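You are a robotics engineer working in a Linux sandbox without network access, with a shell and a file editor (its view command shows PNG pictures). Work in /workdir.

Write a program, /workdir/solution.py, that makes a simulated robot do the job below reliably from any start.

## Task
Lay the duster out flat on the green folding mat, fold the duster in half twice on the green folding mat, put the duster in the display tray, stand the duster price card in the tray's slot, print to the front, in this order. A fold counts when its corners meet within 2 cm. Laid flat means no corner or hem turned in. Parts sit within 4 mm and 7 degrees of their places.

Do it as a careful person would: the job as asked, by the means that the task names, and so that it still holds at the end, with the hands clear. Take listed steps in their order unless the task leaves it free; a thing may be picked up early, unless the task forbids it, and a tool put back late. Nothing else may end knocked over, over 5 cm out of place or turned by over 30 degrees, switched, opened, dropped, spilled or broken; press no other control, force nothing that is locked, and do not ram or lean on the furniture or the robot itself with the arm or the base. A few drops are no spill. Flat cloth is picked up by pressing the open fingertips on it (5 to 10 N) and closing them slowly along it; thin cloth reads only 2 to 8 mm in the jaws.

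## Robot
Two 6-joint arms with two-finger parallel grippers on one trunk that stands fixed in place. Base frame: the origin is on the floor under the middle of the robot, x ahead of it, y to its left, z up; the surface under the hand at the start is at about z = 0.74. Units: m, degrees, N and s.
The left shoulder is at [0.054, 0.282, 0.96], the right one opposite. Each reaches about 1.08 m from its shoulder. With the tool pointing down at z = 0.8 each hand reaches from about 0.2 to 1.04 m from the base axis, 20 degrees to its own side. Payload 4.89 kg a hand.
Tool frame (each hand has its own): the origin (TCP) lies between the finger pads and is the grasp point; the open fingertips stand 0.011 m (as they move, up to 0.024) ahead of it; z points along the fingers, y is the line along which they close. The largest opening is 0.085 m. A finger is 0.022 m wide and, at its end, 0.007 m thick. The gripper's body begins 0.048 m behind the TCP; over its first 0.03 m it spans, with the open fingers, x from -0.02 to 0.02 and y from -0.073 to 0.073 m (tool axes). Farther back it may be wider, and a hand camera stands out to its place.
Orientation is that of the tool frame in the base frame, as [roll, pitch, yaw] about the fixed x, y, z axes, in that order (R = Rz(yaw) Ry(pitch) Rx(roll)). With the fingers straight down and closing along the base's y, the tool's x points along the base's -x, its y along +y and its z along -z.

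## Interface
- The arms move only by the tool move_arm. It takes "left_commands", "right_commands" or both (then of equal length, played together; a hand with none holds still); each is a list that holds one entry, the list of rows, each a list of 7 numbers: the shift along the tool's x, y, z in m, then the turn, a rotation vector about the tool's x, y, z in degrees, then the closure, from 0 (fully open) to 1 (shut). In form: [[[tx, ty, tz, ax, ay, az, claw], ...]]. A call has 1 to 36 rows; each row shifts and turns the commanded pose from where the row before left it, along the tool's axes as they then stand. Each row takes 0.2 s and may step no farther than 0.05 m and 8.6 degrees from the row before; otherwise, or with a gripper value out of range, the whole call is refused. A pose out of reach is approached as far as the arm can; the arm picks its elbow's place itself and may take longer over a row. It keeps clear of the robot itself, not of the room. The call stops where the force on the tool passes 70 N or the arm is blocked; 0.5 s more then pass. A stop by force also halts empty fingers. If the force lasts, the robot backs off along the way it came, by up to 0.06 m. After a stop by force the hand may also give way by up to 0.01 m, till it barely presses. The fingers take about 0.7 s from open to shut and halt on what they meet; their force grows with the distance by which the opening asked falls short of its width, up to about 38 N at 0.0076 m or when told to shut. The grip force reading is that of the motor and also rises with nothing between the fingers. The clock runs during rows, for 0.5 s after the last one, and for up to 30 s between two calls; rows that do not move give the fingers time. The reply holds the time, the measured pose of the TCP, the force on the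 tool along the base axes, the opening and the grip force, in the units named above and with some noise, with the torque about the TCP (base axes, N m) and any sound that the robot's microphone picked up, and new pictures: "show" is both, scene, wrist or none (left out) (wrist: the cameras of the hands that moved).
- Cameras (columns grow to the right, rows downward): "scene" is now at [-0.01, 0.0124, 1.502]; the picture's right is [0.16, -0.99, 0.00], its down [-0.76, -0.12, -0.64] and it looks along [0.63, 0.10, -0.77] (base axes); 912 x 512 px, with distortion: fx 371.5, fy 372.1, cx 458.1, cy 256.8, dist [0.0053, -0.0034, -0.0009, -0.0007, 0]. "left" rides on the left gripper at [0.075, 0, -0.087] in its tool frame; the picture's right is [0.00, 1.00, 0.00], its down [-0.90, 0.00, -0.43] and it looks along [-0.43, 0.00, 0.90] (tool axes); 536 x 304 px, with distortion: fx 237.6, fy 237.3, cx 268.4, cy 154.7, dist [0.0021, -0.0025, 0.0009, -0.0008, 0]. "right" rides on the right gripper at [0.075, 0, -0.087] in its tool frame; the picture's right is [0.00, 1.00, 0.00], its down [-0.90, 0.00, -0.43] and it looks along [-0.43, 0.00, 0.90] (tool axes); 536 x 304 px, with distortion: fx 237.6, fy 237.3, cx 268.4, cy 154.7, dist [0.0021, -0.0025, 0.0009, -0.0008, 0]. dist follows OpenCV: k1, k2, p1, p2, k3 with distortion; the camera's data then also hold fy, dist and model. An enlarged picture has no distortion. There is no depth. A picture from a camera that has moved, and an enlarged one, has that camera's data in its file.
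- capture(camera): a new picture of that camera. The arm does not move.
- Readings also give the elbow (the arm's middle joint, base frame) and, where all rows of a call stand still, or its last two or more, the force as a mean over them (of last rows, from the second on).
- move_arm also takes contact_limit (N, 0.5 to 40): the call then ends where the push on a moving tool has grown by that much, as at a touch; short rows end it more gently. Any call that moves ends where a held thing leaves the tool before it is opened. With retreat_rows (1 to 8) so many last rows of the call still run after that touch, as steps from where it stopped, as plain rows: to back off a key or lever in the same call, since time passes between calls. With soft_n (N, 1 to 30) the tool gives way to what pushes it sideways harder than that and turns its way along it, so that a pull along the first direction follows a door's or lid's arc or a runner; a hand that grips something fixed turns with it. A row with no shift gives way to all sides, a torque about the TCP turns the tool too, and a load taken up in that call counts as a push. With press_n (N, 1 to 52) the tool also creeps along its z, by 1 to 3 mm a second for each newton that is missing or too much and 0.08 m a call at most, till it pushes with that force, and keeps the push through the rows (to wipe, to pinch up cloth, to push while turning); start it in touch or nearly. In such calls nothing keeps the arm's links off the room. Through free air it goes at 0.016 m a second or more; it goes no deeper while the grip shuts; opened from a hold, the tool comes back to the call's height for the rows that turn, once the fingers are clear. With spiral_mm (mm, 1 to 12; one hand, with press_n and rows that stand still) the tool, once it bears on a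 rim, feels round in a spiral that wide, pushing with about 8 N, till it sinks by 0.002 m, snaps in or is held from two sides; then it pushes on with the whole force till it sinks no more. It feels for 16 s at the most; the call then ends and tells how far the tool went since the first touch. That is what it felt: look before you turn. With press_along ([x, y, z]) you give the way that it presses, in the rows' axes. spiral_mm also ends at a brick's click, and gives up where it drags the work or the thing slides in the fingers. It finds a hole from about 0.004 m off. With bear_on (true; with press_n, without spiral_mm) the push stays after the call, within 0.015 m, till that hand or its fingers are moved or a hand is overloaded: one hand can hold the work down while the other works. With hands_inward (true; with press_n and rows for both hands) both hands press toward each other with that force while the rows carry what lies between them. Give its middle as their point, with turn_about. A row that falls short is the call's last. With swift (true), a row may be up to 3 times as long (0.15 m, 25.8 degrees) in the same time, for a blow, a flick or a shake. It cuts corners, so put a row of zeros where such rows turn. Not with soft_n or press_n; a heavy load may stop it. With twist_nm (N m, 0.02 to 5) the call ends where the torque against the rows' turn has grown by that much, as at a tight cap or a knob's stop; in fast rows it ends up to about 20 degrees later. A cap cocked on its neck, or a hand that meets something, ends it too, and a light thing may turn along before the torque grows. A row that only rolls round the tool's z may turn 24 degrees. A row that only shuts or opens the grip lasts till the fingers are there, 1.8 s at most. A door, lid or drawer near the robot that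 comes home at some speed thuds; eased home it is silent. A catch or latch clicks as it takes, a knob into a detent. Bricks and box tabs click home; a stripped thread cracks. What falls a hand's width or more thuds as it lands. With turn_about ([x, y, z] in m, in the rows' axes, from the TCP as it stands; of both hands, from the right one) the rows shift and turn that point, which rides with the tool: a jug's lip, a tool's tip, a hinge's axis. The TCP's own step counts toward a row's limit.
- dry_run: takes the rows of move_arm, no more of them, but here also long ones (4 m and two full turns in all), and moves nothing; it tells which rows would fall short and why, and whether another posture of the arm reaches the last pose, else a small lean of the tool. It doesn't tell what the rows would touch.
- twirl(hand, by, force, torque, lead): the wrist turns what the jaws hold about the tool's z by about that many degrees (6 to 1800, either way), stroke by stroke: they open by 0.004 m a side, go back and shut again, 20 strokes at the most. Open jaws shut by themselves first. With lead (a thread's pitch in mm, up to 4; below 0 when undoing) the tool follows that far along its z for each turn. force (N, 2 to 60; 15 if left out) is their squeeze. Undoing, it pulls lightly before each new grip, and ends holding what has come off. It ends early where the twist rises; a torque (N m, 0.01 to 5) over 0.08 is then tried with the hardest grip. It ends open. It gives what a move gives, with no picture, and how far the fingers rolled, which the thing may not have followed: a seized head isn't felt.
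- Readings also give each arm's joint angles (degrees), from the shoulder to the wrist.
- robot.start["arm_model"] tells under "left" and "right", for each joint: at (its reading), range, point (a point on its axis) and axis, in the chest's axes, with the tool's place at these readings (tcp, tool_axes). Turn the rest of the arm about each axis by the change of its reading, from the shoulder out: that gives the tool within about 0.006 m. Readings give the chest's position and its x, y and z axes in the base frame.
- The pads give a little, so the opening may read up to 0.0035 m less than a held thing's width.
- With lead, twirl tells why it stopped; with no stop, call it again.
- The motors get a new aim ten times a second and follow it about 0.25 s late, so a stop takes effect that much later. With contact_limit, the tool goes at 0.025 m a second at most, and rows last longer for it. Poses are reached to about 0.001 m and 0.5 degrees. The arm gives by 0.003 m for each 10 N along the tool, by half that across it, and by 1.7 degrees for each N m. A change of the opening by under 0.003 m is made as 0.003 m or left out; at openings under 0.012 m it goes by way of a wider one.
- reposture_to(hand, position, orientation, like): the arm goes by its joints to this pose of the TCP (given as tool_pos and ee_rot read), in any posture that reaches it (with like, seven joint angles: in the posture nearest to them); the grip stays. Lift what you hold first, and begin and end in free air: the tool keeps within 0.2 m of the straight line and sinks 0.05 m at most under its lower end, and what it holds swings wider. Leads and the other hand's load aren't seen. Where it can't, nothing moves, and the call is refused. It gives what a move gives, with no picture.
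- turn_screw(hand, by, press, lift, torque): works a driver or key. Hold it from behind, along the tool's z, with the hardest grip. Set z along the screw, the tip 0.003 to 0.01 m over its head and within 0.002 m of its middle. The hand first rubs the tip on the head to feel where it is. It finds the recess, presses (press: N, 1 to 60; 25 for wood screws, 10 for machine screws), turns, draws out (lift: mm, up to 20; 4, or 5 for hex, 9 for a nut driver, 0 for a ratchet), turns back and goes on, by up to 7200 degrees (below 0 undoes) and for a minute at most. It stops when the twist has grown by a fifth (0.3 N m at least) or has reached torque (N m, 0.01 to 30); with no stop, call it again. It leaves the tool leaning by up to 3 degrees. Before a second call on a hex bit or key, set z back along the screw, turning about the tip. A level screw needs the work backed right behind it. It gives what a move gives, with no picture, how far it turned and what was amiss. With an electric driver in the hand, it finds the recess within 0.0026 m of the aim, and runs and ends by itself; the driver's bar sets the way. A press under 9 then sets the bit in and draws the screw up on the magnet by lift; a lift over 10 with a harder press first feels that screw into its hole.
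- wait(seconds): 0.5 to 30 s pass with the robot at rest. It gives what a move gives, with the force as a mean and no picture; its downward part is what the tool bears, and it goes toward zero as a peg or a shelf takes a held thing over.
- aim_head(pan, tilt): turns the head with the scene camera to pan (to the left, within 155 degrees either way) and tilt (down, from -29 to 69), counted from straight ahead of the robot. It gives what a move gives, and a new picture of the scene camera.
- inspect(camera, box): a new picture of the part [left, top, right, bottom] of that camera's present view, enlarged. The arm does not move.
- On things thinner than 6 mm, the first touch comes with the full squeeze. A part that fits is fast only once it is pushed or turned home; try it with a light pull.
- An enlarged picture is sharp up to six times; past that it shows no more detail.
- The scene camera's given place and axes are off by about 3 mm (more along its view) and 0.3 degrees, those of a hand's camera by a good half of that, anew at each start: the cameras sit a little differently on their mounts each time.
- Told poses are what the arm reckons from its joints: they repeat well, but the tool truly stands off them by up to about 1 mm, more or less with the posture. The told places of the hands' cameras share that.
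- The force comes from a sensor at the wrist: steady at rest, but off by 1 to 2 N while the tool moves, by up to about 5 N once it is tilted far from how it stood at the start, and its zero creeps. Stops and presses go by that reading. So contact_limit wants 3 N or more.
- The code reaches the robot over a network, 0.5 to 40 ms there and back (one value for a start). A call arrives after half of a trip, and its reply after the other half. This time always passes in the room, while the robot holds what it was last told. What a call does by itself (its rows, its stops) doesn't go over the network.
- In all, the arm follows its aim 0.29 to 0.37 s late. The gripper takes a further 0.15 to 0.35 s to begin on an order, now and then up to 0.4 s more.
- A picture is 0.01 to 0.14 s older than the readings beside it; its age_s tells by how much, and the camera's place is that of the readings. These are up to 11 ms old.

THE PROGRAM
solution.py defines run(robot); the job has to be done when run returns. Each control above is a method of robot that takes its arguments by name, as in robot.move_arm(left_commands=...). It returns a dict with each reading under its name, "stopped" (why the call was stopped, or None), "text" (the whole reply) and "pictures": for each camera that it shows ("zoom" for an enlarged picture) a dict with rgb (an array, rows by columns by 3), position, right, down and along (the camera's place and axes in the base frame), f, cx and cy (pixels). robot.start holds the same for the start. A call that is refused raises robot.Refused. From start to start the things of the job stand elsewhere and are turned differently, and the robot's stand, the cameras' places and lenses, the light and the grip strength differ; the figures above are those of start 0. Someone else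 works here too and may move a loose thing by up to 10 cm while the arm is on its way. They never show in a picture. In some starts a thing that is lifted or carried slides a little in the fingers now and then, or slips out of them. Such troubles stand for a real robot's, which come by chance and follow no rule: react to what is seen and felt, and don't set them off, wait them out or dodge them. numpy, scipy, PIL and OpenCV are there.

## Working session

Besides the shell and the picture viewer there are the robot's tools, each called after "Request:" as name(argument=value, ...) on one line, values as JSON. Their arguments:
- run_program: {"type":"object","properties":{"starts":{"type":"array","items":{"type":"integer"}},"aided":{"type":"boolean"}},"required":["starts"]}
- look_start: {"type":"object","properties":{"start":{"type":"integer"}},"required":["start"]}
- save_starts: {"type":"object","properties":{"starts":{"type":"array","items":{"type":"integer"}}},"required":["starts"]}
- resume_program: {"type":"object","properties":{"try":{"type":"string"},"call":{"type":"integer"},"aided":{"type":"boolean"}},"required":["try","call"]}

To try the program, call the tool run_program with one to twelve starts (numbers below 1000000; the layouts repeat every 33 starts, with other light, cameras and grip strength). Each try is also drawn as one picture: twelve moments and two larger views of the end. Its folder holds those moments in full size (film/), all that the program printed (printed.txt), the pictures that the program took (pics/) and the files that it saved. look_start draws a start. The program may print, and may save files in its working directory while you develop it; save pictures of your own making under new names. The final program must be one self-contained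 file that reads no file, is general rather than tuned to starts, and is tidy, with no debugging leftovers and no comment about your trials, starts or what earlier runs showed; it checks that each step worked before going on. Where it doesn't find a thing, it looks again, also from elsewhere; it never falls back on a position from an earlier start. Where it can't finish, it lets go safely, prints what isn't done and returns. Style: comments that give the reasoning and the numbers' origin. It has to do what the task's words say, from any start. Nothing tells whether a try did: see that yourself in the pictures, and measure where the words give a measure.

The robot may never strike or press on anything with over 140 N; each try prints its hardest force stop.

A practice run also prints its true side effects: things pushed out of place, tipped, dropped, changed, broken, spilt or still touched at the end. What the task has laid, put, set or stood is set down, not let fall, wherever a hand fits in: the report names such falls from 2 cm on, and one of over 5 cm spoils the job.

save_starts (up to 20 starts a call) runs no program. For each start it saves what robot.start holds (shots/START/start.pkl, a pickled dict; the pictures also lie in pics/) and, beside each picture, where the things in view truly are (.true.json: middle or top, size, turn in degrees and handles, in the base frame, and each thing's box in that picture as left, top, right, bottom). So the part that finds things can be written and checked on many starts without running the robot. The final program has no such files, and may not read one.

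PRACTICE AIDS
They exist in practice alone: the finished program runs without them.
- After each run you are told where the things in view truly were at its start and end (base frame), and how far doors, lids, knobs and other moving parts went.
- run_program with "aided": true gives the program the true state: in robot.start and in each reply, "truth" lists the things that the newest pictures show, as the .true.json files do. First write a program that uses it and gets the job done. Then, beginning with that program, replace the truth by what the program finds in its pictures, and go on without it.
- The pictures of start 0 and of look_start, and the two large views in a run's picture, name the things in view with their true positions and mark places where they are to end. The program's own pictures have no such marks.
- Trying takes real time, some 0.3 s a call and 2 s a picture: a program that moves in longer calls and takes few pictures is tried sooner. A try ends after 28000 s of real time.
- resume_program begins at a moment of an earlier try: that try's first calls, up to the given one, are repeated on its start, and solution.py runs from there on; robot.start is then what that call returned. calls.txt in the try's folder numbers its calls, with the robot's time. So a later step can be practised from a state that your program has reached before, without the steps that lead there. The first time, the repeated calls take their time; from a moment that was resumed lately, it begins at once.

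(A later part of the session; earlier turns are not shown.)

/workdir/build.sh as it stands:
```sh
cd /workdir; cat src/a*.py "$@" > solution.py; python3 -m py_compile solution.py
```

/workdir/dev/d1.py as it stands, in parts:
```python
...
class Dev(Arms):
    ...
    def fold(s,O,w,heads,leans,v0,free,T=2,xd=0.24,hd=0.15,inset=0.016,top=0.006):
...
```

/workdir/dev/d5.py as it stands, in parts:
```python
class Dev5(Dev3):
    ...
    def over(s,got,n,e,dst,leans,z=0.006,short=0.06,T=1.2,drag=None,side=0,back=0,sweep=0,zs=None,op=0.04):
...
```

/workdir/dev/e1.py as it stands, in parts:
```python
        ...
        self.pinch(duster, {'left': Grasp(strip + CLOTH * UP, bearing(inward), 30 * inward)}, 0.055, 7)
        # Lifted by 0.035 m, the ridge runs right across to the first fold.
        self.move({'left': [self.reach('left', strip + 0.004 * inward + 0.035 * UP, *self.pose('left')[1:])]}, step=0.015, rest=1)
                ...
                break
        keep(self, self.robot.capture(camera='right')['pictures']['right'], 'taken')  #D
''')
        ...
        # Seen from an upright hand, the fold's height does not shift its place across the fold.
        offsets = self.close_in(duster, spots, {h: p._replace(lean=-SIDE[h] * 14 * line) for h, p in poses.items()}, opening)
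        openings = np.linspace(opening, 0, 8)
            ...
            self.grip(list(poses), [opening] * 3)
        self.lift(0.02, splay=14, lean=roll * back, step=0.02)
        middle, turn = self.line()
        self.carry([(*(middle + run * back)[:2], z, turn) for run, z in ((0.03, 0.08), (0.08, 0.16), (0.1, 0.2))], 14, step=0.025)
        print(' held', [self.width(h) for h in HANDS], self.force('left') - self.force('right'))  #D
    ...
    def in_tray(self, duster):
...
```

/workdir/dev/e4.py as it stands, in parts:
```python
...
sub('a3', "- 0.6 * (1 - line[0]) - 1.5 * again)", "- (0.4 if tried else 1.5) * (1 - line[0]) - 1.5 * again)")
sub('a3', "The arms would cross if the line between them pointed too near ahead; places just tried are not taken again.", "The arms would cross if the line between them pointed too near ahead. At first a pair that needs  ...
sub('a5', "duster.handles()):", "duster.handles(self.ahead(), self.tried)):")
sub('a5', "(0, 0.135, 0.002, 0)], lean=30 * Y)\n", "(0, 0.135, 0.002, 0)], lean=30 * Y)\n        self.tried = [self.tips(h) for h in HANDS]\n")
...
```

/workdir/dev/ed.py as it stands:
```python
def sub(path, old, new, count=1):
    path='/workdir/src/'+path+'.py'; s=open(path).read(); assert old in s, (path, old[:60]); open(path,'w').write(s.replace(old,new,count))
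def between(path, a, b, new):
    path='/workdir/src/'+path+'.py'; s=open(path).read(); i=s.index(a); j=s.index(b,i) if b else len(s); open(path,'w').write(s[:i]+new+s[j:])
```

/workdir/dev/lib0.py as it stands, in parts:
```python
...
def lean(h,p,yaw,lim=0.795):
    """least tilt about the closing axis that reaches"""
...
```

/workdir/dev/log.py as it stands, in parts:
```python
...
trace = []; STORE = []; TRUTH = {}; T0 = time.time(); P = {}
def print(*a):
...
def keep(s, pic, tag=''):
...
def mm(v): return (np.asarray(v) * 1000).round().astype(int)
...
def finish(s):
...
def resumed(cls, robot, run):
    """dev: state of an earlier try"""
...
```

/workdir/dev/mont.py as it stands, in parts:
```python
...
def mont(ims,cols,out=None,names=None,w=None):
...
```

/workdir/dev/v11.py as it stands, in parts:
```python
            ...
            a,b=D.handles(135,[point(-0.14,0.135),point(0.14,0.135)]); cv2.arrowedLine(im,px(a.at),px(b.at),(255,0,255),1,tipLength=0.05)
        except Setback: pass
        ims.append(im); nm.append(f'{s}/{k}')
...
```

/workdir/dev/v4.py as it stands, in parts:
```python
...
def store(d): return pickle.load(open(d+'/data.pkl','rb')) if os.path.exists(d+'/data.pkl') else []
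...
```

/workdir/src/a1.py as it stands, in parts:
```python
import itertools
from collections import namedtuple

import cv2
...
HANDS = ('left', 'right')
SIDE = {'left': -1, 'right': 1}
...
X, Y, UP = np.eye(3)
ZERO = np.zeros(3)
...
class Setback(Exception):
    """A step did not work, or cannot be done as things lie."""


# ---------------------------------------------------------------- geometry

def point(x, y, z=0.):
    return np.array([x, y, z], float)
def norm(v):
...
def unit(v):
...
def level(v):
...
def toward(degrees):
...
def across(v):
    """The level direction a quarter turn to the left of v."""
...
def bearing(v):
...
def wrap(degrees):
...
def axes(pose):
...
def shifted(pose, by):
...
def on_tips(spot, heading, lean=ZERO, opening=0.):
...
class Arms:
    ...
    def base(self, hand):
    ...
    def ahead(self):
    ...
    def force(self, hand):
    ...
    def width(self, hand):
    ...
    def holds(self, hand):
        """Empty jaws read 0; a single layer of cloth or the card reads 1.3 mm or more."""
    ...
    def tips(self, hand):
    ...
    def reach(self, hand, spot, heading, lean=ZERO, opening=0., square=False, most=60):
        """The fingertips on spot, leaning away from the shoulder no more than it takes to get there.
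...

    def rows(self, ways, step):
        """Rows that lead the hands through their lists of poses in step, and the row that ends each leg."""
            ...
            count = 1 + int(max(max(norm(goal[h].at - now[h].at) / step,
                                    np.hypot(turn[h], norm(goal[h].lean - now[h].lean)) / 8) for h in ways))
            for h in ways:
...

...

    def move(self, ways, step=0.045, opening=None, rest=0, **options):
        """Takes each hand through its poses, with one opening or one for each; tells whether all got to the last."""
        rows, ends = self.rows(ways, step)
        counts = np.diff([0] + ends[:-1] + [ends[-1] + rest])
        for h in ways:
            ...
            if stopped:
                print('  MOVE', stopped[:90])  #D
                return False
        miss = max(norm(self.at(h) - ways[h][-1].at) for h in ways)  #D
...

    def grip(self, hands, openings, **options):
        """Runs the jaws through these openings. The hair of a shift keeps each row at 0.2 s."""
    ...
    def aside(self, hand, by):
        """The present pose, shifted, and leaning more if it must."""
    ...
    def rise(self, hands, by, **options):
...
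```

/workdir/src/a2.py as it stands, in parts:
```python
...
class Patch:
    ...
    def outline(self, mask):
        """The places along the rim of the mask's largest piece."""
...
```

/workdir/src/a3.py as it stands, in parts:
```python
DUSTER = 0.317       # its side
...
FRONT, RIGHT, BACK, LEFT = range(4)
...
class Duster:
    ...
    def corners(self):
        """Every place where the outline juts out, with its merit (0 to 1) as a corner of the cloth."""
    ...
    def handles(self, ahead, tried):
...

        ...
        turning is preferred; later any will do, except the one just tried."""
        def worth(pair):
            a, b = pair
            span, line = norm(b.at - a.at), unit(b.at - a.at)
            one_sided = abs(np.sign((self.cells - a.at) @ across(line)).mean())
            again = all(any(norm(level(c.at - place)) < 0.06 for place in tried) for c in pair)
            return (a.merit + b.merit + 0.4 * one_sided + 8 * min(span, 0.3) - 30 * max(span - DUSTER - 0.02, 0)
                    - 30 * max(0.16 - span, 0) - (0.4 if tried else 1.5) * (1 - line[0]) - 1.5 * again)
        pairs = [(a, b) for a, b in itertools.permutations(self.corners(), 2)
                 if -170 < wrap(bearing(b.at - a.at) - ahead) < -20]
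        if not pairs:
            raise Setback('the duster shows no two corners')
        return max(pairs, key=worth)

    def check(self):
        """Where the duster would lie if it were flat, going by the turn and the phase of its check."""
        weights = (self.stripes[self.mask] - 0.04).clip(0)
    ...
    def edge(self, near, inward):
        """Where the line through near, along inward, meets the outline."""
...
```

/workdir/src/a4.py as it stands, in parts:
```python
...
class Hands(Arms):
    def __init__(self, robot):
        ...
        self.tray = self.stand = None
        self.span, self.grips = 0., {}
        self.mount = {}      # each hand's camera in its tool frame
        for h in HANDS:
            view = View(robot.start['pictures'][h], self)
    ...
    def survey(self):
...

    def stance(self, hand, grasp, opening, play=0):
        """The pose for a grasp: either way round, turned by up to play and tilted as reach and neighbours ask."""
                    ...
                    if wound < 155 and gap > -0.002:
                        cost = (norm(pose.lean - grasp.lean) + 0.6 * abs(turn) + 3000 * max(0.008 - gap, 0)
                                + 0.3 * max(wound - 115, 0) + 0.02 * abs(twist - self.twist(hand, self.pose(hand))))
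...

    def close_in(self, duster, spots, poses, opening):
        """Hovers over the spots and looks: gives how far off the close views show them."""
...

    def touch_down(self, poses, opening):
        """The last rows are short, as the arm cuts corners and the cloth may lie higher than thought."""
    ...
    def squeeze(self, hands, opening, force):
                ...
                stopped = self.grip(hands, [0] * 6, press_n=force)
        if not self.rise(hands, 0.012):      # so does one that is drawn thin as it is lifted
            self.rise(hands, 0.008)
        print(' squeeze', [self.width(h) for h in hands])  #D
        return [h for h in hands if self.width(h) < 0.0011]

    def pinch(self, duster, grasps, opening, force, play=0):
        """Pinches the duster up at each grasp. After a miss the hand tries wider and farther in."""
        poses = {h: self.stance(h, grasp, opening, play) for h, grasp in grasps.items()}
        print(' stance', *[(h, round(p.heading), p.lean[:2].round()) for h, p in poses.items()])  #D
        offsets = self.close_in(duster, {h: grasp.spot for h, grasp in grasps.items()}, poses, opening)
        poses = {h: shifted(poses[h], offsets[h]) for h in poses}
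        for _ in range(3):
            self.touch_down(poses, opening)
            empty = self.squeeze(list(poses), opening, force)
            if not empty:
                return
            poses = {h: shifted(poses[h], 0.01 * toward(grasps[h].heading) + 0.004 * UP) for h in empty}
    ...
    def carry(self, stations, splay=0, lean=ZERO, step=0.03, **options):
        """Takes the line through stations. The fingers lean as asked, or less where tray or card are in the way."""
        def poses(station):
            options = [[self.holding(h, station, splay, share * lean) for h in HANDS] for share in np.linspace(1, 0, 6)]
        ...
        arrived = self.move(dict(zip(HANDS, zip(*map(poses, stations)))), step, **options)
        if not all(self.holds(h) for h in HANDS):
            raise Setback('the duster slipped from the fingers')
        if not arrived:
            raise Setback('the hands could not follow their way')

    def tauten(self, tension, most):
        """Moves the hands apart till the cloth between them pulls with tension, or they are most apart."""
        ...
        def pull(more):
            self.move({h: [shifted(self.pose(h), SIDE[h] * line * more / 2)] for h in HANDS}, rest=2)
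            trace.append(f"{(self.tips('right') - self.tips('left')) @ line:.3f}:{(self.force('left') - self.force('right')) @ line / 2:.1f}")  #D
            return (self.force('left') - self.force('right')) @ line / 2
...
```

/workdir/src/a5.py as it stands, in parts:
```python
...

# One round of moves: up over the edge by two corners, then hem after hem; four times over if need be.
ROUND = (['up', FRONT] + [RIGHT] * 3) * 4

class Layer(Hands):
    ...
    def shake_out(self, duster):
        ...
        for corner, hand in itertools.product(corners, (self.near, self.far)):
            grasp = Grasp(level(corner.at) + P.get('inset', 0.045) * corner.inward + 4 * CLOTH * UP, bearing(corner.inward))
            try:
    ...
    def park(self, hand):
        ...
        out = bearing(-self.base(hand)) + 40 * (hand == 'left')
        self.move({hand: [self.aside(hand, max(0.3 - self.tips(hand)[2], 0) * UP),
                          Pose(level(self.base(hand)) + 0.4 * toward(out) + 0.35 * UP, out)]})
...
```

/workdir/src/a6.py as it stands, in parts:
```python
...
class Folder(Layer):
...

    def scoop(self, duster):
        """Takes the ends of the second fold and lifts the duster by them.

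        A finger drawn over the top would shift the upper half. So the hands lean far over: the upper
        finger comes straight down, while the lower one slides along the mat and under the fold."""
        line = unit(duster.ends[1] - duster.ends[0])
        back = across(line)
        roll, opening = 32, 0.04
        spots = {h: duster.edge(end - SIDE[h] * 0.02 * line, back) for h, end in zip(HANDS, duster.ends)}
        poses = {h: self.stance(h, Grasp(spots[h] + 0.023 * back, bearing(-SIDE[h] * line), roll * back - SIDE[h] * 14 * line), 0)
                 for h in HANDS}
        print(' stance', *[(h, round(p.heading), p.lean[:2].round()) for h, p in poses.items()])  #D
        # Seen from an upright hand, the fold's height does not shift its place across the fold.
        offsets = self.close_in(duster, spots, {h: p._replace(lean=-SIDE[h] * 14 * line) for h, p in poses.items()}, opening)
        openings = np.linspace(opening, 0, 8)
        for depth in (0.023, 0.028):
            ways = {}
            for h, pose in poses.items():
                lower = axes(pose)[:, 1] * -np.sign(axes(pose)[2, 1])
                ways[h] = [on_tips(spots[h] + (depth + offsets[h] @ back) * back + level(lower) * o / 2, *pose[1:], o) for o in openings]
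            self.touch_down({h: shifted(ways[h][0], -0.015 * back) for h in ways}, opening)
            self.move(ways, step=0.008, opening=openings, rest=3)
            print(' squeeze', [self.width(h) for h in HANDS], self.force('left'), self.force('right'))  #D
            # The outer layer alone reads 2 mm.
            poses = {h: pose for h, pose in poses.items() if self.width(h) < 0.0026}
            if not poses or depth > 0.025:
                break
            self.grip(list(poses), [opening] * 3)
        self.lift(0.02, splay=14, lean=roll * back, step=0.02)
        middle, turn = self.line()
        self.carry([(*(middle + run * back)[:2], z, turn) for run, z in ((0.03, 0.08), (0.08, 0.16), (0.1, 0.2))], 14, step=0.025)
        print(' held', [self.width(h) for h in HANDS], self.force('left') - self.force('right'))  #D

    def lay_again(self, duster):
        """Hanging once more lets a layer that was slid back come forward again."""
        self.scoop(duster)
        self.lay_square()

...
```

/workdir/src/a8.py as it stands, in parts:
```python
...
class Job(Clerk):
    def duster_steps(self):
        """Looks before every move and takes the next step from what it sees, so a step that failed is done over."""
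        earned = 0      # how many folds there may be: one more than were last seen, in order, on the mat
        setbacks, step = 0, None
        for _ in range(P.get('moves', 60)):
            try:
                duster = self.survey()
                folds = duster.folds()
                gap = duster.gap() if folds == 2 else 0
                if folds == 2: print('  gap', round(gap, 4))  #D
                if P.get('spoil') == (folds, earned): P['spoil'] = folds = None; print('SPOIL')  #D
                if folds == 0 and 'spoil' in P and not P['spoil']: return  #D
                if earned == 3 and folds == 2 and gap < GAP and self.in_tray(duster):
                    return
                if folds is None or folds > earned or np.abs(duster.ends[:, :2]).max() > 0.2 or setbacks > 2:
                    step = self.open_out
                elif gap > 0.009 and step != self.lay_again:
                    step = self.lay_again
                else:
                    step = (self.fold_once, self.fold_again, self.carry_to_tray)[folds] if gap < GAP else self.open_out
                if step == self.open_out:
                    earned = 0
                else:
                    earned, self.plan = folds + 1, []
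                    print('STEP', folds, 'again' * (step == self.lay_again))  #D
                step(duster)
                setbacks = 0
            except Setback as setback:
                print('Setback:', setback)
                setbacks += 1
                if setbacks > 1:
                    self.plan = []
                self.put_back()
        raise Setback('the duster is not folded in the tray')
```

View /workdir/view/v.png

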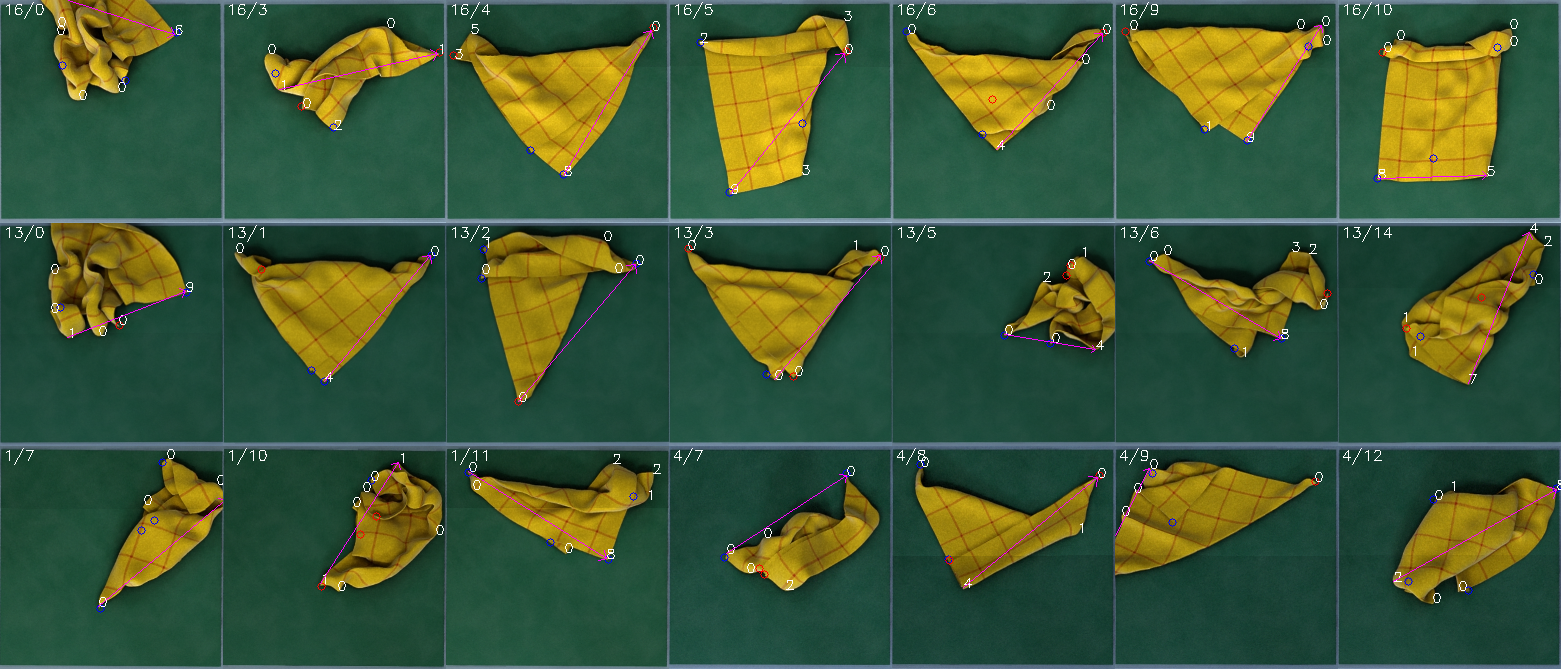

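```bash
cd /workdir; rm -rf src_old; cp -r src src_old; cd dev; cat > /tmp/e.py <<'EOF'
from ed import *
sub('a1','import itertools\n','import itertools\nimport re\n')
sub('a1','def rows(self, ways, step):','def rows(self, ways, step, swing=8):')
sub('a1','norm(goal[h].lean - now[h].lean)) / 8) for h in ways))','norm(goal[h].lean - now[h].lean)) / swing) for h in ways))')
sub('a1','''    def move(self, ways''','''    def meet(self, ways):
        """Whether the arms would get in each other's way."""
        rows, _ = self.rows(ways, 0.2, 40)
        commands = {h + '_commands': [[[*map(float, row), float(self.closure[h])] for row in rows[h][:36]]] for h in rows}
        return 'other arm' in self.robot.dry_run(**commands)['text']

    def move(self, ways''')
sub('a1','''        counts = np.diff(''','''        held = [h for h in ways if self.holds(h)] if opening is None else []
        counts = np.diff(''')
sub('a1','''                print('  MOVE', stopped[:90])  #D
''','''                print('  MOVE', stopped[:90], [self.width(h) for h in HANDS])  #D
                # A pleat that is drawn thin counts as lost, though the jaws still hold the rest.
                row = re.search(r'row (\\d+).*left the tool', stopped)
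                if row and held and all(map(self.holds, held)):
                    done = min(np.searchsorted(ends, first + int(row[1])), len(ends) - 1)
                    return self.move({h: way[done:] for h, way in ways.items()}, step, opening, rest, **options)
''')
# handles
between('a3','        def worth(pair):','        if not pairs:','''        def worth(pair):
            a, b = pair
            span, line = norm(b.at - a.at), unit(b.at - a.at)
            one_sided = abs(np.sign((self.cells - a.at) @ across(line)).mean())
            worth = (a.merit + b.merit + 0.4 * one_sided + 8 * min(span, 0.3) - 30 * max(span - DUSTER - 0.02, 0)
                     - 30 * max(0.16 - span, 0))
            if not tried:
                return worth - 1.5 * (1 - line[0])
            # Drawn out, the duster shows a hem as a straight stretch of its outline.
            straight = np.mean([np.linalg.norm(self.rim - place, axis=1).min() < 0.015 for place in np.linspace(a.at, b.at, 20)])
            again = all(any(norm(level(c.at - place)) < 0.06 for place in tried) for c in pair)
            return worth - 0.4 * (1 - line[0]) + straight - 2 * again
        pairs = [(a, b) for a, b in itertools.permutations(self.corners(), 2)
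                 if -180 < wrap(bearing(b.at - a.at) - ahead) < -20]
''')
sub('a3','''The arms would cross if the line between them pointed too near ahead. At first a pair that needs little
        turning is preferred; later any will do, except the one just tried."""''','''The left hand's place lies to the robot's left of the other, or the arms would cross. At first a pair
        that needs little turning is preferred; later any will do, except the one just tried."""''')
# stance / pinch
sub('a4','''        self.span, self.grips = 0., {}
''','''        self.span, self.grips = 0., {}
        self.doubted = ZERO + 9      # where the duster lay when a close view last failed to match
''')
between('a4','    def stance(','                    except Setback:','''    def stance(self, hand, grasp, opening, play=0, splay=ZERO):
        """The pose for a grasp: either way round, turned by up to play and tilted as reach and neighbours ask.

        Of splay, a further lean, only the part counts that leaves both fingers equally low."""
        options = []
        for turn in np.arange(-play, play + 1, 15):
            for heading in (grasp.heading + turn, grasp.heading + turn + 180):
                wanted = grasp.lean + toward(heading) * (splay @ toward(heading))
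                for tilt in (0, 10, -10, 20, -20, 30, -30):
                    try:
                        pose = self.reach(hand, grasp.spot, heading, wanted + tilt * toward(heading), opening,
                                          square=opening > 0, most=max(45, norm(grasp.lean) + 8))
''')
sub('a4','cost = (norm(pose.lean - grasp.lean) +','cost = (norm(pose.lean - grasp.lean - splay) +')
between('a4','    def close_in(','    def touch_down','''    def above(self, hand, spot, pose, opening):
        return self.reach(hand, spot - 0.1 * axes(pose)[:, 2] + 0.01 * UP, *pose[1:], opening, most=70)

    def close_in(self, duster, spots, poses, opening):
        """Hovers over the spots and looks: gives how far off the close views show them."""
        self.move({h: [self.above(h, spots[h], pose, opening)] for h, pose in poses.items()}, opening=opening, rest=1, show='wrist')
        offsets = {h: duster.offset(self.shown(h), spots[h]) for h in poses}
        # A high heap looks different from near by; so the second time in one place the survey is believed.
        if any(offset is None for offset in offsets.values()) and norm(duster.middle - self.doubted) > 0.006:
            self.doubted = duster.middle
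            raise Changed('the duster no longer lies where it was seen')
        return {h: ZERO if offset is None else offset for h, offset in offsets.items()}

''')
sub('a4','''        if not self.rise(hands, 0.012):      # so does one that is drawn thin as it is lifted
            self.rise(hands, 0.008)
''','''        self.rise(hands, 0.012)
''')
between('a4','    def pinch(','        offsets = self.close_in','''    def pinch(self, duster, grasps, opening, force, play=0):
        """Pinches the duster up at each grasp. After a miss the hand tries wider and farther in."""
        middle = np.mean([grasp.spot for grasp in grasps.values()], 0)
        for splay in (0, 15, 30):
            poses = {h: self.stance(h, grasp, opening, play, splay * unit(middle - grasp.spot)) for h, grasp in grasps.items()}
            if len(poses) == 1 or not self.meet({h: [self.above(h, grasps[h].spot, p, opening), p] for h, p in poses.items()}):
                break
        else:
            raise Setback('the arms would be in each other\\'s way')
        print(' stance', splay, *[(h, round(p.heading), p.lean[:2].round()) for h, p in poses.items()])  #D
''')
between('a4','        def poses(station):','        if not all(self.holds(h)','''        def poses(station, splay):
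            options = [[self.holding(h, station, splay, share * lean) for h in HANDS] for share in np.linspace(1, 0, 6)]
            return max(options, key=lambda pair: min(0.006, *(self.clearance(pose, 0.03) for pose in pair)))
        for more in (0, 12, 24):
            ways = dict(zip(HANDS, zip(*(poses(station, splay + more) for station in stations))))
            if not self.meet(ways):
                break
        if more: print('  splay more', more)  #D
        arrived = self.move(ways, step, **options)
        self.keep_duster()
''')
sub('a4','''        if not all(self.holds(h) for h in HANDS):
            raise Setback('the duster slipped from the fingers')
''','')
sub('a4','''    def tauten(self''','''    def keep_duster(self):
        if not all(map(self.holds, HANDS)):
            raise Setback('the duster slipped from the fingers')

    def tauten(self''')
sub('a4','''            trace.append(''','''            self.keep_duster()
            trace.append(''')
sub('a1','''    """A step did not work, or cannot be done as things lie."""
''','''    """A step did not work, or cannot be done as things lie."""


class Changed(Setback):
    """Things are not where they were seen; nothing has been touched."""
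''')
sub('a5',"""hem after hem; four times over if need be.
ROUND = (['up', FRONT] + [RIGHT] * 3) * 4""","""hem after hem; six times over if need be.
ROUND = (['up', FRONT] + [RIGHT] * 3) * 6""")
sub('a5',"P.get('inset', 0.045)","0.045")
sub('a5',"""self.move({hand: [self.aside(hand, max(0.3 - self.tips(hand)[2], 0) * UP),""","""self.move({hand: [self.aside(hand, max(0.3 - self.tips(hand)[2], 0) * UP + 0.1 * unit(level(self.base(hand)))),""")
# fold_again
between('a6','        # Lifted by 0.035 m',"        keep(self, self.robot.capture(camera='right')","""        # Lifted by 0.035 m, the ridge runs right across to the first fold. The upper layer alone reads 2 mm.
        for height, deeper in ((0.035, 0), (0.05, 0.006)):
            self.move({'left': [self.reach('left', strip + 0.004 * inward + height * UP, *self.pose('left')[1:])]}, step=0.015, rest=1)
            self.touch_down({'right': shifted(pose, -deeper * inward)}, 0.05)
            self.squeeze(['right'], 0.05, 5)
            if self.width('right') > 0.0025:
                break
            self.grip(['right'], [0.05] * 3)
        else:
            raise Setback('the right hand did not get both layers')
""")
EOF
python3 /tmp/e.py; cd ..; grep -h -A14 "^STEP 1" runs/05[123]_start*/log.txt | grep squeeze | tr -d '\n' | sed 's/ squeeze//g'; echo; grep -A40 "^SURVEY 26" runs/053_start6/log.txt | head -5; grep -n "SURVEY\|squeeze\|STEP\|MOVE" runs/053_start6/log.txt | cut -c1-200 | sed -n 18,50p
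```

```text
 [0.0064] [0.0064, 0.0036] [0.0049] [0.0049, 0.0059] [0.0059] [0.0059, 0.0035] [0.0076] [0.0076, 0.0] [0.0059] [0.0055, 0.0033] [0.006] [0.0039] [0.006, 0.0039] [0.0043] [0.0035] [0.0043, 0.0035] [0.0064] [0.006, 0.0036] [0.0043] [0.0043, 0.0028] [0.0048] [0.0048, 0.004] [0.006] [0.0053] [0.006, 0.0053] [0.0048] [0.0044, 0.0] [0.0072] [0.006] [0.0031] [0.0] [0.0048] [0.0032] [0.004] [0.0072] [0.0027] [0.0043] [0.0] [0.0015] [0.0053] [0.0037] [0.0044] [0.006] [0.006] [0.0035] [0.0048] [0.0051] [0.0048] [0.0026] [0.0048] [0.0032] [0.0029] [0.0] [0.0043]
50:SURVEY 47 call 134 t 269.4 folds 2 area 0.25 at [ 84 -65] 3.0 sides [156 158 156 153] bows [4 5 3 3] | open 0.28 top 17 true [4 6 7 5] GAP 7 [3 0 1] [0 3 3] [-4 -1  3] [ 2 -2  6]
52:STEP 2 again
56: squeeze [0.0144, 0.0045] [ 1.131 -6.647  5.6  ] [-1.344 -2.758  4.3  ]
57:  MOVE stopped in row 1 (left hand): the held thing left the tool; the commanded pose is now the 
59:SURVEY 52 call 144 t 286.1 folds 2 area 0.25 at [ 86 -59] 4.0 sides [155 157 156 153] bows [4 3 4 3] | open 0.28 top 19 true [9 5 8 4] GAP 9 [ 2 -4  1] [1 5 3] [-3  2  3] [ 0 -4  5]
61:STEP 2 
65: squeeze [0.0, 0.0048] [ 0.424 -3.677  3.3  ] [-0.495 -1.768  4.3  ]
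66: squeeze [0.0, 0.0048] [ 0.283 -2.97   1.3  ] [ 0.636 -1.202  3.9  ]
68:SURVEY 57 call 157 t 310.1 folds 2 area 0.26 at [ 88 -49] 6.0 sides [155 156 155 156] bows [8 3 3 4] | open 0.27 top 19 true [18  7 11  8] GAP 18 [ 2 -9  1] [4 8 1] [-2  6  5] [-4 -5  5]
70:STEP 2 
74: squeeze [0.0, 0.0048] [-0.   -2.97  0.6 ] [-0.071 -1.626  3.3  ]
75: squeeze [0.0, 0.0048] [-0.354 -4.313  2.1  ] [ 0.636 -0.919  3.4  ]
77:SURVEY 62 call 170 t 332.8 folds 2 area 0.26 at [ 85 -43] 9.0 sides [157 156 154 155] bows [9 6 4 3] | open 0.28 top 22 true [19  9 11 11] GAP 19 [  5 -10   1] [ 3 10  1] [-4  5  4] [-5 -5  4]
82: squeeze [0.0]
83: squeeze [0.0045]
84:SURVEY 66 call 185 t 372.4 folds None area 0.26 at [68 44] 11.0 sides [161 155 207 145] bows [15 16 38 34] | open 0.27 top 49 true [ 31 203  31 195]
89: squeeze [0.0134, 0.0029]
91:SURVEY 71 call 211 t 422.8 folds None area 0.36 at [-2 92] -19.0 sides [268 141 344  91] bows [67 13  9  8] | open 0.37 top 34 true [102 306  29 309]
96: squeeze [0.0013, 0.0026]
98:SURVEY 76 call 241 t 481.2 folds None area 0.46 at [55 65] 23.0 sides [273  82 283 277] bows [32 19 33 11] | open 0.46 top 39 true [270 293  75 275]
103: squeeze [0.0029, 0.0026]
105:SURVEY 81 call 261 t 522.3 folds None area 0.7 at [-8 10] -2.0 sides [289 255 282 239] bows [15 13 15 27] | open 0.71 top 27 true [234 274 239 291]
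110: squeeze [0.0026, 0.0032]
112:SURVEY 87 call 277 t 557.3 folds None area 0.74 at [  8 -87] -3.0 sides [277 234 308 258] bows [12  5  6  4] | open 0.8 top 21 true [273 271 240 312]
114:SURVEY 90 call 285 t 573.5 folds None area 0.94 at [ 1 -4] 1.0 sides [293 313 308 310] bows [5 6 6 7] miss [ 7 22 11  3] | open 0.95 top 20 true [309 291 313 310]
119: squeeze [0.0029, 0.0026]
121:SURVEY 96 call 301 t 608.3 folds None area 0.81 at [  1 -80] -1.0 sides [307 259 313 257] bows [3 4 3 3] | open 0.86 top 6 true [314 265 313 264]
123:SURVEY 99 call 309 t 623.9 folds 0 area 0.99 at [ 1 -7] 1.0 sides [312 316 310 317] bows [2 4 3 2] miss [2 6 5 5] | open 1.0 top 7 true [313 320 316 317]
124:STEP 0 
128: squeeze [0.0026, 0.0026]
131:SURVEY 104 call 328 t 664.9 folds 1 area 0.5 at [106 -19] -1.0 sides [156 315 153 316] bows [3 1 2 3] | open 0.53 top 7 true [317   2 315   6]
132:STEP 1 
135:SURVEY 108 call 336 t 677.9 folds 1 area 0.5 at [106 -20] -1.0 sides [155 315 155 311] bows [3 1 3 2] | open 0.52 top 15 true [307   5 315   6]Traceback (most recent call last):
  File "/tmp/e.py", line 1, in <module>
    from ed import *
ModuleNotFoundError: No module named 'ed'
```

```bash
cd /workdir/dev; PYTHONPATH=. python3 /tmp/e.py && cat > /tmp/e.py <<'EOF'
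from ed import *
between('a6','    def scoop(self','        self.lift(0.02, splay=14','''    def scoop(self, duster):
        """Takes the ends of the second fold and lifts the duster by them.

        A finger drawn over the top would shift the upper half. So the hands lean far over: the upper
        finger comes straight down, while the lower one slides along the mat and under the fold."""
        line = unit(duster.ends[1] - duster.ends[0])
        back = across(line)
        opening = 0.04
        spots = {h: duster.edge(end - SIDE[h] * 0.02 * line, back) for h, end in zip(HANDS, duster.ends)}

        def stance(hand, roll, yaw):
            lean = roll * back - SIDE[hand] * 14 * line
            return self.stance(hand, Grasp(spots[hand] + 0.023 * back, bearing(-SIDE[hand] * line) + SIDE[hand] * yaw, lean), 0)
        # Seen from an upright hand, the fold's height does not shift its place across the fold.
        offsets = self.close_in(duster, spots, {h: stance(h, 32, 0)._replace(lean=-SIDE[h] * 14 * line) for h in HANDS}, opening)
        openings = np.linspace(opening, 0, 8)
        empty = HANDS
        for roll, yaw, depth in P.get('scoop', ((32, 0, 0.023), (32, 23, 0.026))):
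            ways = {}
            for h in empty:
                pose = stance(h, roll, yaw)
                print(' stance', h, round(pose.heading), pose.lean[:2].round(), axes(pose)[2])  #D
                lower = axes(pose)[:, 1] * -np.sign(axes(pose)[2, 1])
                ways[h] = [on_tips(spots[h] + (depth + offsets[h] @ back) * back + (lower @ back) * back * o / 2, *pose[1:], o) for o in openings]
            self.touch_down({h: shifted(ways[h][0], -0.015 * back) for h in ways}, opening)
            self.move(ways, step=0.008, opening=openings, rest=3)
            if max(map(self.width, empty)) > 0.008:
                self.grip(empty, [0] * 4)
            print(' squeeze', [self.width(h) for h in HANDS], self.force('left'), self.force('right'))  #D
            # The outer layer alone reads 2 mm.
            empty = [h for h in empty if self.width(h) < 0.0026]
            if not empty:
                break
            self.let_go(empty, opening)
        else:
            raise Setback('the fold could not be picked up')
''')
sub('a6','splay=14, lean=roll * back','splay=14, lean=32 * back')
between('a8','    def duster_steps',None,'''    def duster_steps(self):
        """Looks before every move and takes the next step from what it sees, so a step that failed is done over."""
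        earned = 0      # how many folds there may be: one more than were last seen, in order, on the mat
        setbacks, step = 0, None
        for _ in range(P.get('moves', 90)):
            plan = list(self.plan)
            try:
                duster = self.survey()
                folds = duster.folds()
                gap = duster.gap() if folds == 2 else 0
                if folds == 2: print('  gap', round(gap, 4))  #D
                if P.get('spoil') == (folds, earned): P['spoil'] = folds = None; print('SPOIL')  #D
                if folds == 0 and 'spoil' in P and not P['spoil']: return  #D
                if earned == 3 and folds == 2 and gap < GAP and self.in_tray(duster):
                    return
                if folds is None or folds > earned or np.abs(duster.ends[:, :2]).max() > 0.2 or setbacks > 2:
                    step = self.open_out
                elif gap > 0.009 and step != self.lay_again:
                    step = self.lay_again
                else:
                    step = (self.fold_once, self.fold_again, self.carry_to_tray)[folds] if gap < GAP else self.open_out
                if step == self.open_out:
                    earned = 0
                else:
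                    earned, self.plan = folds + 1, []
                    print('STEP', folds, 'again' * (step == self.lay_again))  #D
                step(duster)
                setbacks = 0
            except Changed as change:
                print('Setback:', change)
                self.plan = plan
            except Setback as setback:
                print('Setback:', setback)
                setbacks += 1
                if setbacks > 2:
                    self.plan = []
                self.put_back()
        raise Setback('the duster is not folded in the tray')
''')
EOF
PYTHONPATH=. python3 /tmp/e.py; cd ..; cat > dev/k10.py <<'EOF'
def run(robot):
    s = resumed(Job, robot, '053_start6')
    P['scoop'] = ((32, 23, 0.023), (20, 0, 0.026))
    try:
        d = s.survey(); s.carry_to_tray(d); d = s.survey(); print(d.gap(), s.in_tray(d))
    except Exception as e:
        print('FAIL', traceback.format_exc()[-700:])
    finish(s)
EOF
sh build.sh dev/log.py dev/k10.py; sed -n 138,148p runs/053_start6/calls.txt | cut -c1-150
```

```text
138 279.6 s move_arm
139 281.5 s move_arm
140 282.7 s move_arm
141 286.1 s move_arm
142 286.1 s inspect
143 286.3 s inspect
144 286.4 s inspect
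145 289.9 s move_arm
146 291.8 s move_arm
147 295.4 s move_arm
148 298.1 s move_arm
```

Request:
resume_program(try="053_start6", call=144, aided=true)

```text
start 6: the program ran to its end; ended at 320 s after 27 calls; force stops 0; side effects: none; picture: runs/055_start6/film.png
truly, at the start (base frame, m): duster middle [0.755, 0.097, 0.759], its own corners [[0.742, 0.19, 0.743], [0.664, 0.1, 0.743], [0.69, -0.025, 0.743], [0.857, 0.095, 0.743]], 40% lying open; green folding mat top [0.741, 0.171, 0.742], turned -135.0 degrees; tray top [0.462, -0.03, 0.744], turned -135.0 degrees; duster price card middle [0.722, -0.192, 0.782], turned -155.0 degrees; travel bottle middle [0.858, 0.457, 0.793], turned -163.0 degrees; travel bottle middle [0.9, 0.521, 0.793], turned -150.0 degrees; price ticket middle [0.946, 0.412, 0.808], turned -135.0 degrees; display tray middle [0.466, -0.035, 0.765], turned -135.0 degrees; card stand middle [0.722, -0.193, 0.752], turned -155.0 degrees; travel bottle middle [0.964, 0.564, 0.793], turned -95.0 degrees; price ticket middle [1.007, 0.473, 0.808], turned -135.0 degrees
truly, at the end (base frame, m): duster middle [0.447, -0.04, 0.752], its own corners [[0.547, -0.044, 0.745], [0.496, -0.087, 0.745], [0.512, -0.096, 0.745], [0.54, -0.008, 0.745]], 30% lying open; green folding mat top [0.741, 0.171, 0.742], turned -135.0 degrees; tray top [0.462, -0.03, 0.744], turned -135.0 degrees; duster price card middle [0.722, -0.192, 0.782], turned -155.0 degrees; display tray middle [0.466, -0.035, 0.765], turned -135.0 degrees
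```

```bash
cd /workdir; cut -c1-260 runs/055_start6/log.txt; python3 dev/v9.py 55 6 3,4,5,6,7,8,9,10,11,12 5 220
```

```text
SURVEY 3 call 4 t 287.6 folds 2 area 0.25 at [ 86 -59] 4.0 sides [155 156 155 155] bows [3 4 3 4] | open 0.28 top 19 true [9 5 8 4] GAP 9 [ 2 -4  1] [1 5 3] [-3  2  3] [ 0 -4  5]
  offset [0 0] 0.001
  offset [-5  2] 0.004
 stance left 158 [13. 32.] [ 0.006 -0.573 -0.82 ]
 stance right -156 [-15.  32.] [-0.006 -0.573 -0.82 ]
 squeeze [0.0064, 0.0051] [ 1.626 -4.879  4.4  ] [-0.566 -1.414  3.3  ]
 held [0.0019, 0.0048] [ 3.182 -0.354 -1.3  ]
  tray red 0.028319999999999998 0.0
SURVEY 9 call 25 t 318.6 | open 0.3 top 48 true [67 18 92 37]
TRAY 10 call 27 t 318.6 folds None area 0.28 at [346 -74] 3.0 sides [148 148 171 132] bows [ 8 12 42  8] | open 0.3 top 48 true [67 18 92 37]
0.02435159132377184 True
END t 318.6 real 1146
```

View /workdir/view/v.png

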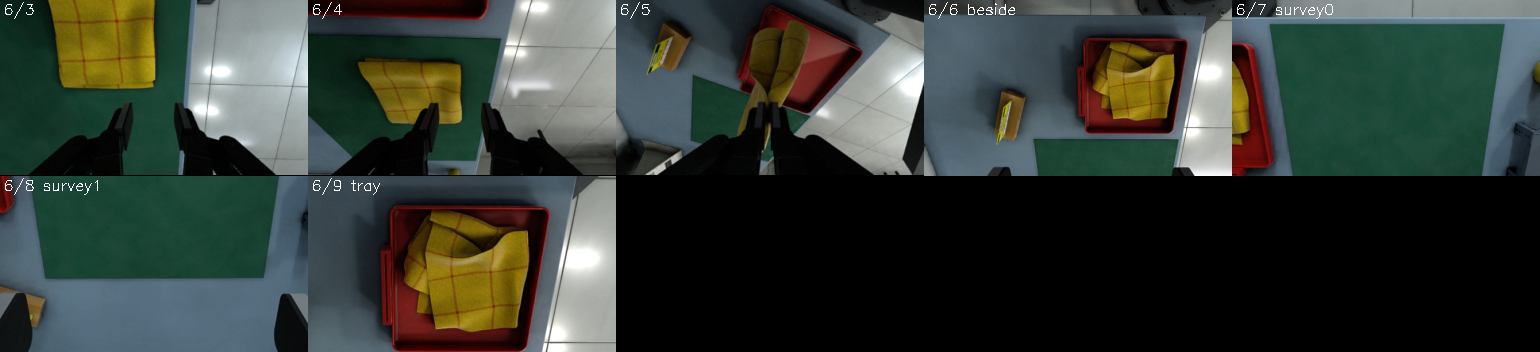

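```bash
cd /workdir; cd dev; python3 - <<'EOF'
from ed import *
sub('a6',"        middle, turn = self.line()\n        self.carry([(*(middle + run * back)","        print(' lifted', [self.width(h) for h in HANDS])  #D\n        middle, turn = self.line()\n        self.carry([(*(middle + run * back)")
EOF
cd ..; sed -i "s/P\['scoop'\] = .*/P['scoop'] = ((14, 0, 0.025), (14, 0, 0.03))/" dev/k10.py; sh build.sh dev/log.py dev/k10.py
```

```text
(no output)
```

Request:
resume_program(try="053_start6", call=144, aided=true)

```text
start 6: the program ran to its end; ended at 317 s after 27 calls; force stops 0; side effects: none; picture: runs/056_start6/film.png
truly, at the start (base frame, m): duster middle [0.755, 0.097, 0.759], its own corners [[0.742, 0.19, 0.743], [0.664, 0.1, 0.743], [0.69, -0.025, 0.743], [0.857, 0.095, 0.743]], 40% lying open; green folding mat top [0.741, 0.171, 0.742], turned -135.0 degrees; tray top [0.462, -0.03, 0.744], turned -135.0 degrees; duster price card middle [0.722, -0.192, 0.782], turned -155.0 degrees; travel bottle middle [0.858, 0.457, 0.793], turned -163.0 degrees; travel bottle middle [0.9, 0.521, 0.793], turned -150.0 degrees; price ticket middle [0.946, 0.412, 0.808], turned -135.0 degrees; display tray middle [0.466, -0.035, 0.765], turned -135.0 degrees; card stand middle [0.722, -0.193, 0.752], turned -155.0 degrees; travel bottle middle [0.964, 0.564, 0.793], turned -95.0 degrees; price ticket middle [1.007, 0.473, 0.808], turned -135.0 degrees
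truly, at the end (base frame, m): duster middle [0.45, -0.03, 0.751], its own corners [[0.543, -0.059, 0.745], [0.554, -0.054, 0.745], [0.559, -0.05, 0.745], [0.54, -0.008, 0.745]], 27% lying open; green folding mat top [0.741, 0.171, 0.742], turned -135.0 degrees; tray top [0.462, -0.03, 0.744], turned -135.0 degrees; duster price card middle [0.722, -0.192, 0.782], turned -155.0 degrees; display tray middle [0.466, -0.035, 0.765], turned -135.0 degrees
```

```bash
cd /workdir; cut -c1-260 runs/056_start6/log.txt
```

```text
SURVEY 3 call 4 t 287.5 folds 2 area 0.25 at [ 86 -59] 4.0 sides [155 156 156 153] bows [4 3 4 3] | open 0.28 top 19 true [9 5 8 4] GAP 9 [ 2 -4  1] [1 5 3] [-3  2  3] [ 0 -4  5]
  offset [-1 -1] 0.001
  offset [-5  2] 0.005
 stance left 181 [14. 14.] [ 0.24  -0.24  -0.941]
 stance right -179 [-14.  14.] [-0.24  -0.24  -0.941]
 squeeze [0.0061, 0.0048] [ 0.636 -3.465  2.8  ] [-1.485 -2.192  2.8  ]
 lifted [0.0026, 0.0045]
 held [0.0026, 0.0045] [ 0.849 -0.707 -0.7  ]
  tray red 0.0363 0.0
SURVEY 9 call 25 t 316.4 | open 0.27 top 46 true [12  6 46 51] GAP 51 [16  7  3] [ 4 11  3] [-2 12  3] [-18 -31   3]
TRAY 10 call 27 t 316.4 folds None area 0.26 at [346 -62] 3.0 sides [150 157 127 170] bows [ 5 17  3 11] | open 0.27 top 46 true [12  6 46 51] GAP 51 [16  7  3] [ 4 11  3] [-2 12  3] [-18 -31   3]
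0.03401470270338991 True
END t 316.4 real 186
```

```bash
cd /workdir; python3 - <<'EOF'
import sys; sys.path.insert(0,'dev'); sys.argv=['x']
from v4 import *
S=store('/workdir/runs/056_start6'); ims=[]
for k in (1,3,5,9):
    im=np.ascontiguousarray(np.clip(S[k]['pic']['rgb'][...,::-1]*1.3,0,255).astype(np.uint8)); print(im.shape)
    f=420/im.shape[0]; ims.append(cv2.resize(im,None,fx=f,fy=f,interpolation=cv2.INTER_CUBIC))
mont(ims,2,'/workdir/view/v.png',['']*4)
EOF
```

```text
(306, 536, 3)
(304, 536, 3)
(304, 536, 3)
(306, 536, 3)
```

View /workdir/view/v.png

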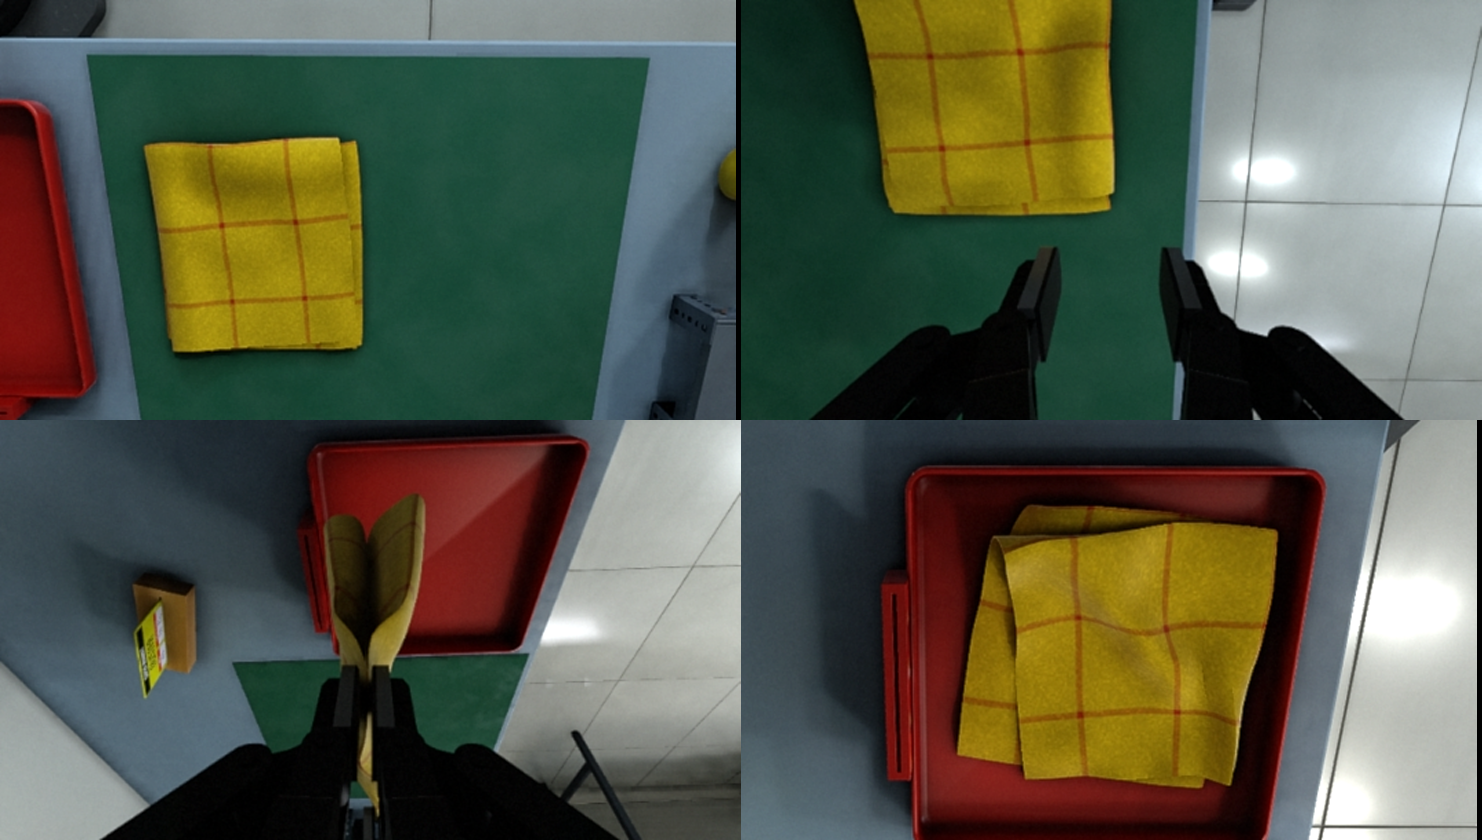

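```bash
cd /workdir; cd dev; python3 - <<'EOF'
from ed import *
sub('a6',"spots = {h: duster.edge(end - SIDE[h] * 0.02 * line, back) for h, end in zip(HANDS, duster.ends)}",
 "# At the left end the outer layer may stop 0.015 m short of the inner one.\n        spots = {h: duster.edge(end + inset * line, back) for h, end, inset in zip(HANDS, duster.ends, (0.031, -0.02))}")
sub('a6',"        middle, turn = self.line()\n        self.carry([(*(middle + run * back)","        self.grips = {h: 180 * round(grip / 180) for h, grip in self.grips.items()}\n        middle, turn = self.line()\n        self.carry([(*(middle + run * back)")
EOF
cd ..; sed -i "s/P\['scoop'\] = .*/P['scoop'] = ((30, 25, 0.024), (20, 0, 0.03))/" dev/k10.py; sh build.sh dev/log.py dev/k10.py
```

```text
(no output)
```

Request:
resume_program(try="053_start6", call=144, aided=true)

```text
start 6: the program ran to its end; ended at 318 s after 27 calls; force stops 0; side effects: none; picture: runs/057_start6/film.png
truly, at the start (base frame, m): duster middle [0.755, 0.097, 0.759], its own corners [[0.742, 0.19, 0.743], [0.664, 0.1, 0.743], [0.69, -0.025, 0.743], [0.857, 0.095, 0.743]], 40% lying open; green folding mat top [0.741, 0.171, 0.742], turned -135.0 degrees; tray top [0.462, -0.03, 0.744], turned -135.0 degrees; duster price card middle [0.722, -0.192, 0.782], turned -155.0 degrees; travel bottle middle [0.858, 0.457, 0.793], turned -163.0 degrees; travel bottle middle [0.9, 0.521, 0.793], turned -150.0 degrees; price ticket middle [0.946, 0.412, 0.808], turned -135.0 degrees; display tray middle [0.466, -0.035, 0.765], turned -135.0 degrees; card stand middle [0.722, -0.193, 0.752], turned -155.0 degrees; travel bottle middle [0.964, 0.564, 0.793], turned -95.0 degrees; price ticket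 middle [1.007, 0.473, 0.808], turned -135.0 degrees
truly, at the end (base frame, m): duster middle [0.447, -0.033, 0.751], its own corners [[0.545, -0.042, 0.745], [0.533, -0.093, 0.749], [0.535, -0.093, 0.76], [0.55, -0.003, 0.745]], 28% lying open; green folding mat top [0.741, 0.171, 0.742], turned -135.0 degrees; tray top [0.462, -0.03, 0.744], turned -135.0 degrees; duster price card middle [0.722, -0.192, 0.782], turned -155.0 degrees; display tray middle [0.466, -0.035, 0.765], turned -135.0 degrees
```

```bash
cd /workdir; cut -c1-260 runs/057_start6/log.txt
```

```text
SURVEY 3 call 4 t 287.4 folds 2 area 0.25 at [ 86 -59] 4.0 sides [155 156 156 153] bows [4 3 4 3] | open 0.28 top 19 true [9 5 8 4] GAP 9 [ 2 -4  1] [1 5 3] [-3  2  3] [ 0 -4  5]
  offset [-1 -1] 0.001
  offset [-5  1] 0.005
 stance left 156 [14. 30.] [ 0.    -0.546 -0.838]
 stance right -154 [-14.  30.] [-0.    -0.546 -0.838]
 squeeze [0.0061, 0.0048] [ 0.424 -3.253  1.8  ] [ 0.071 -0.354  3.4  ]
 lifted [0.0026, 0.0038]
 held [0.0026, 0.0038] [ 1.838 -0.566 -1.6  ]
  tray red 0.036808 0.0
SURVEY 9 call 25 t 317.3 | open 0.28 top 42 true [53 11 92 39]
TRAY 10 call 27 t 317.3 folds None area 0.27 at [344 -77] 3.0 sides [145 143 170 136] bows [ 4  9 51  5] | open 0.28 top 42 true [53 11 92 39]
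0.018000000000000002 True
END t 317.3 real 160
```

```bash
cd /workdir; python3 - <<'EOF'
import sys; sys.path.insert(0,'dev'); sys.argv=['x']
from v4 import *
S=store('/workdir/runs/057_start6'); ims=[]
for k in (5,9):
    im=np.ascontiguousarray(np.clip(S[k]['pic']['rgb'][...,::-1]*1.3,0,255).astype(np.uint8)); print(im.shape)
    f=330/im.shape[0]; ims.append(cv2.resize(im,None,fx=f,fy=f,interpolation=cv2.INTER_CUBIC))
import glob
F=sorted(glob.glob('/workdir/runs/057_start6/film/*')); print([f[-20:] for f in F])
for f in F[3:10]:
    im=cv2.imread(f); print(im.shape); ims.append(cv2.resize(im,None,fx=330/im.shape[0],fy=330/im.shape[0],interpolation=cv2.INTER_AREA))
mont(ims,3,'/workdir/view/v.png',['']*len(ims))
EOF
```

```text
(304, 536, 3)
(306, 536, 3)
['rt6/film/00_286s.png', 'rt6/film/01_286s.png', 'rt6/film/02_286s.png', 'rt6/film/03_304s.png', 'rt6/film/04_304s.png', 'rt6/film/05_304s.png', 'rt6/film/06_304s.png', 'rt6/film/07_304s.png', 'rt6/film/08_304s.png', 'rt6/film/09_318s.png', 'rt6/film/10_318s.png', 'rt6/film/11_318s.png']
(400, 640, 3)
(400, 640, 3)
(400, 640, 3)
(400, 640, 3)
(400, 640, 3)
(400, 640, 3)
(400, 640, 3)
```

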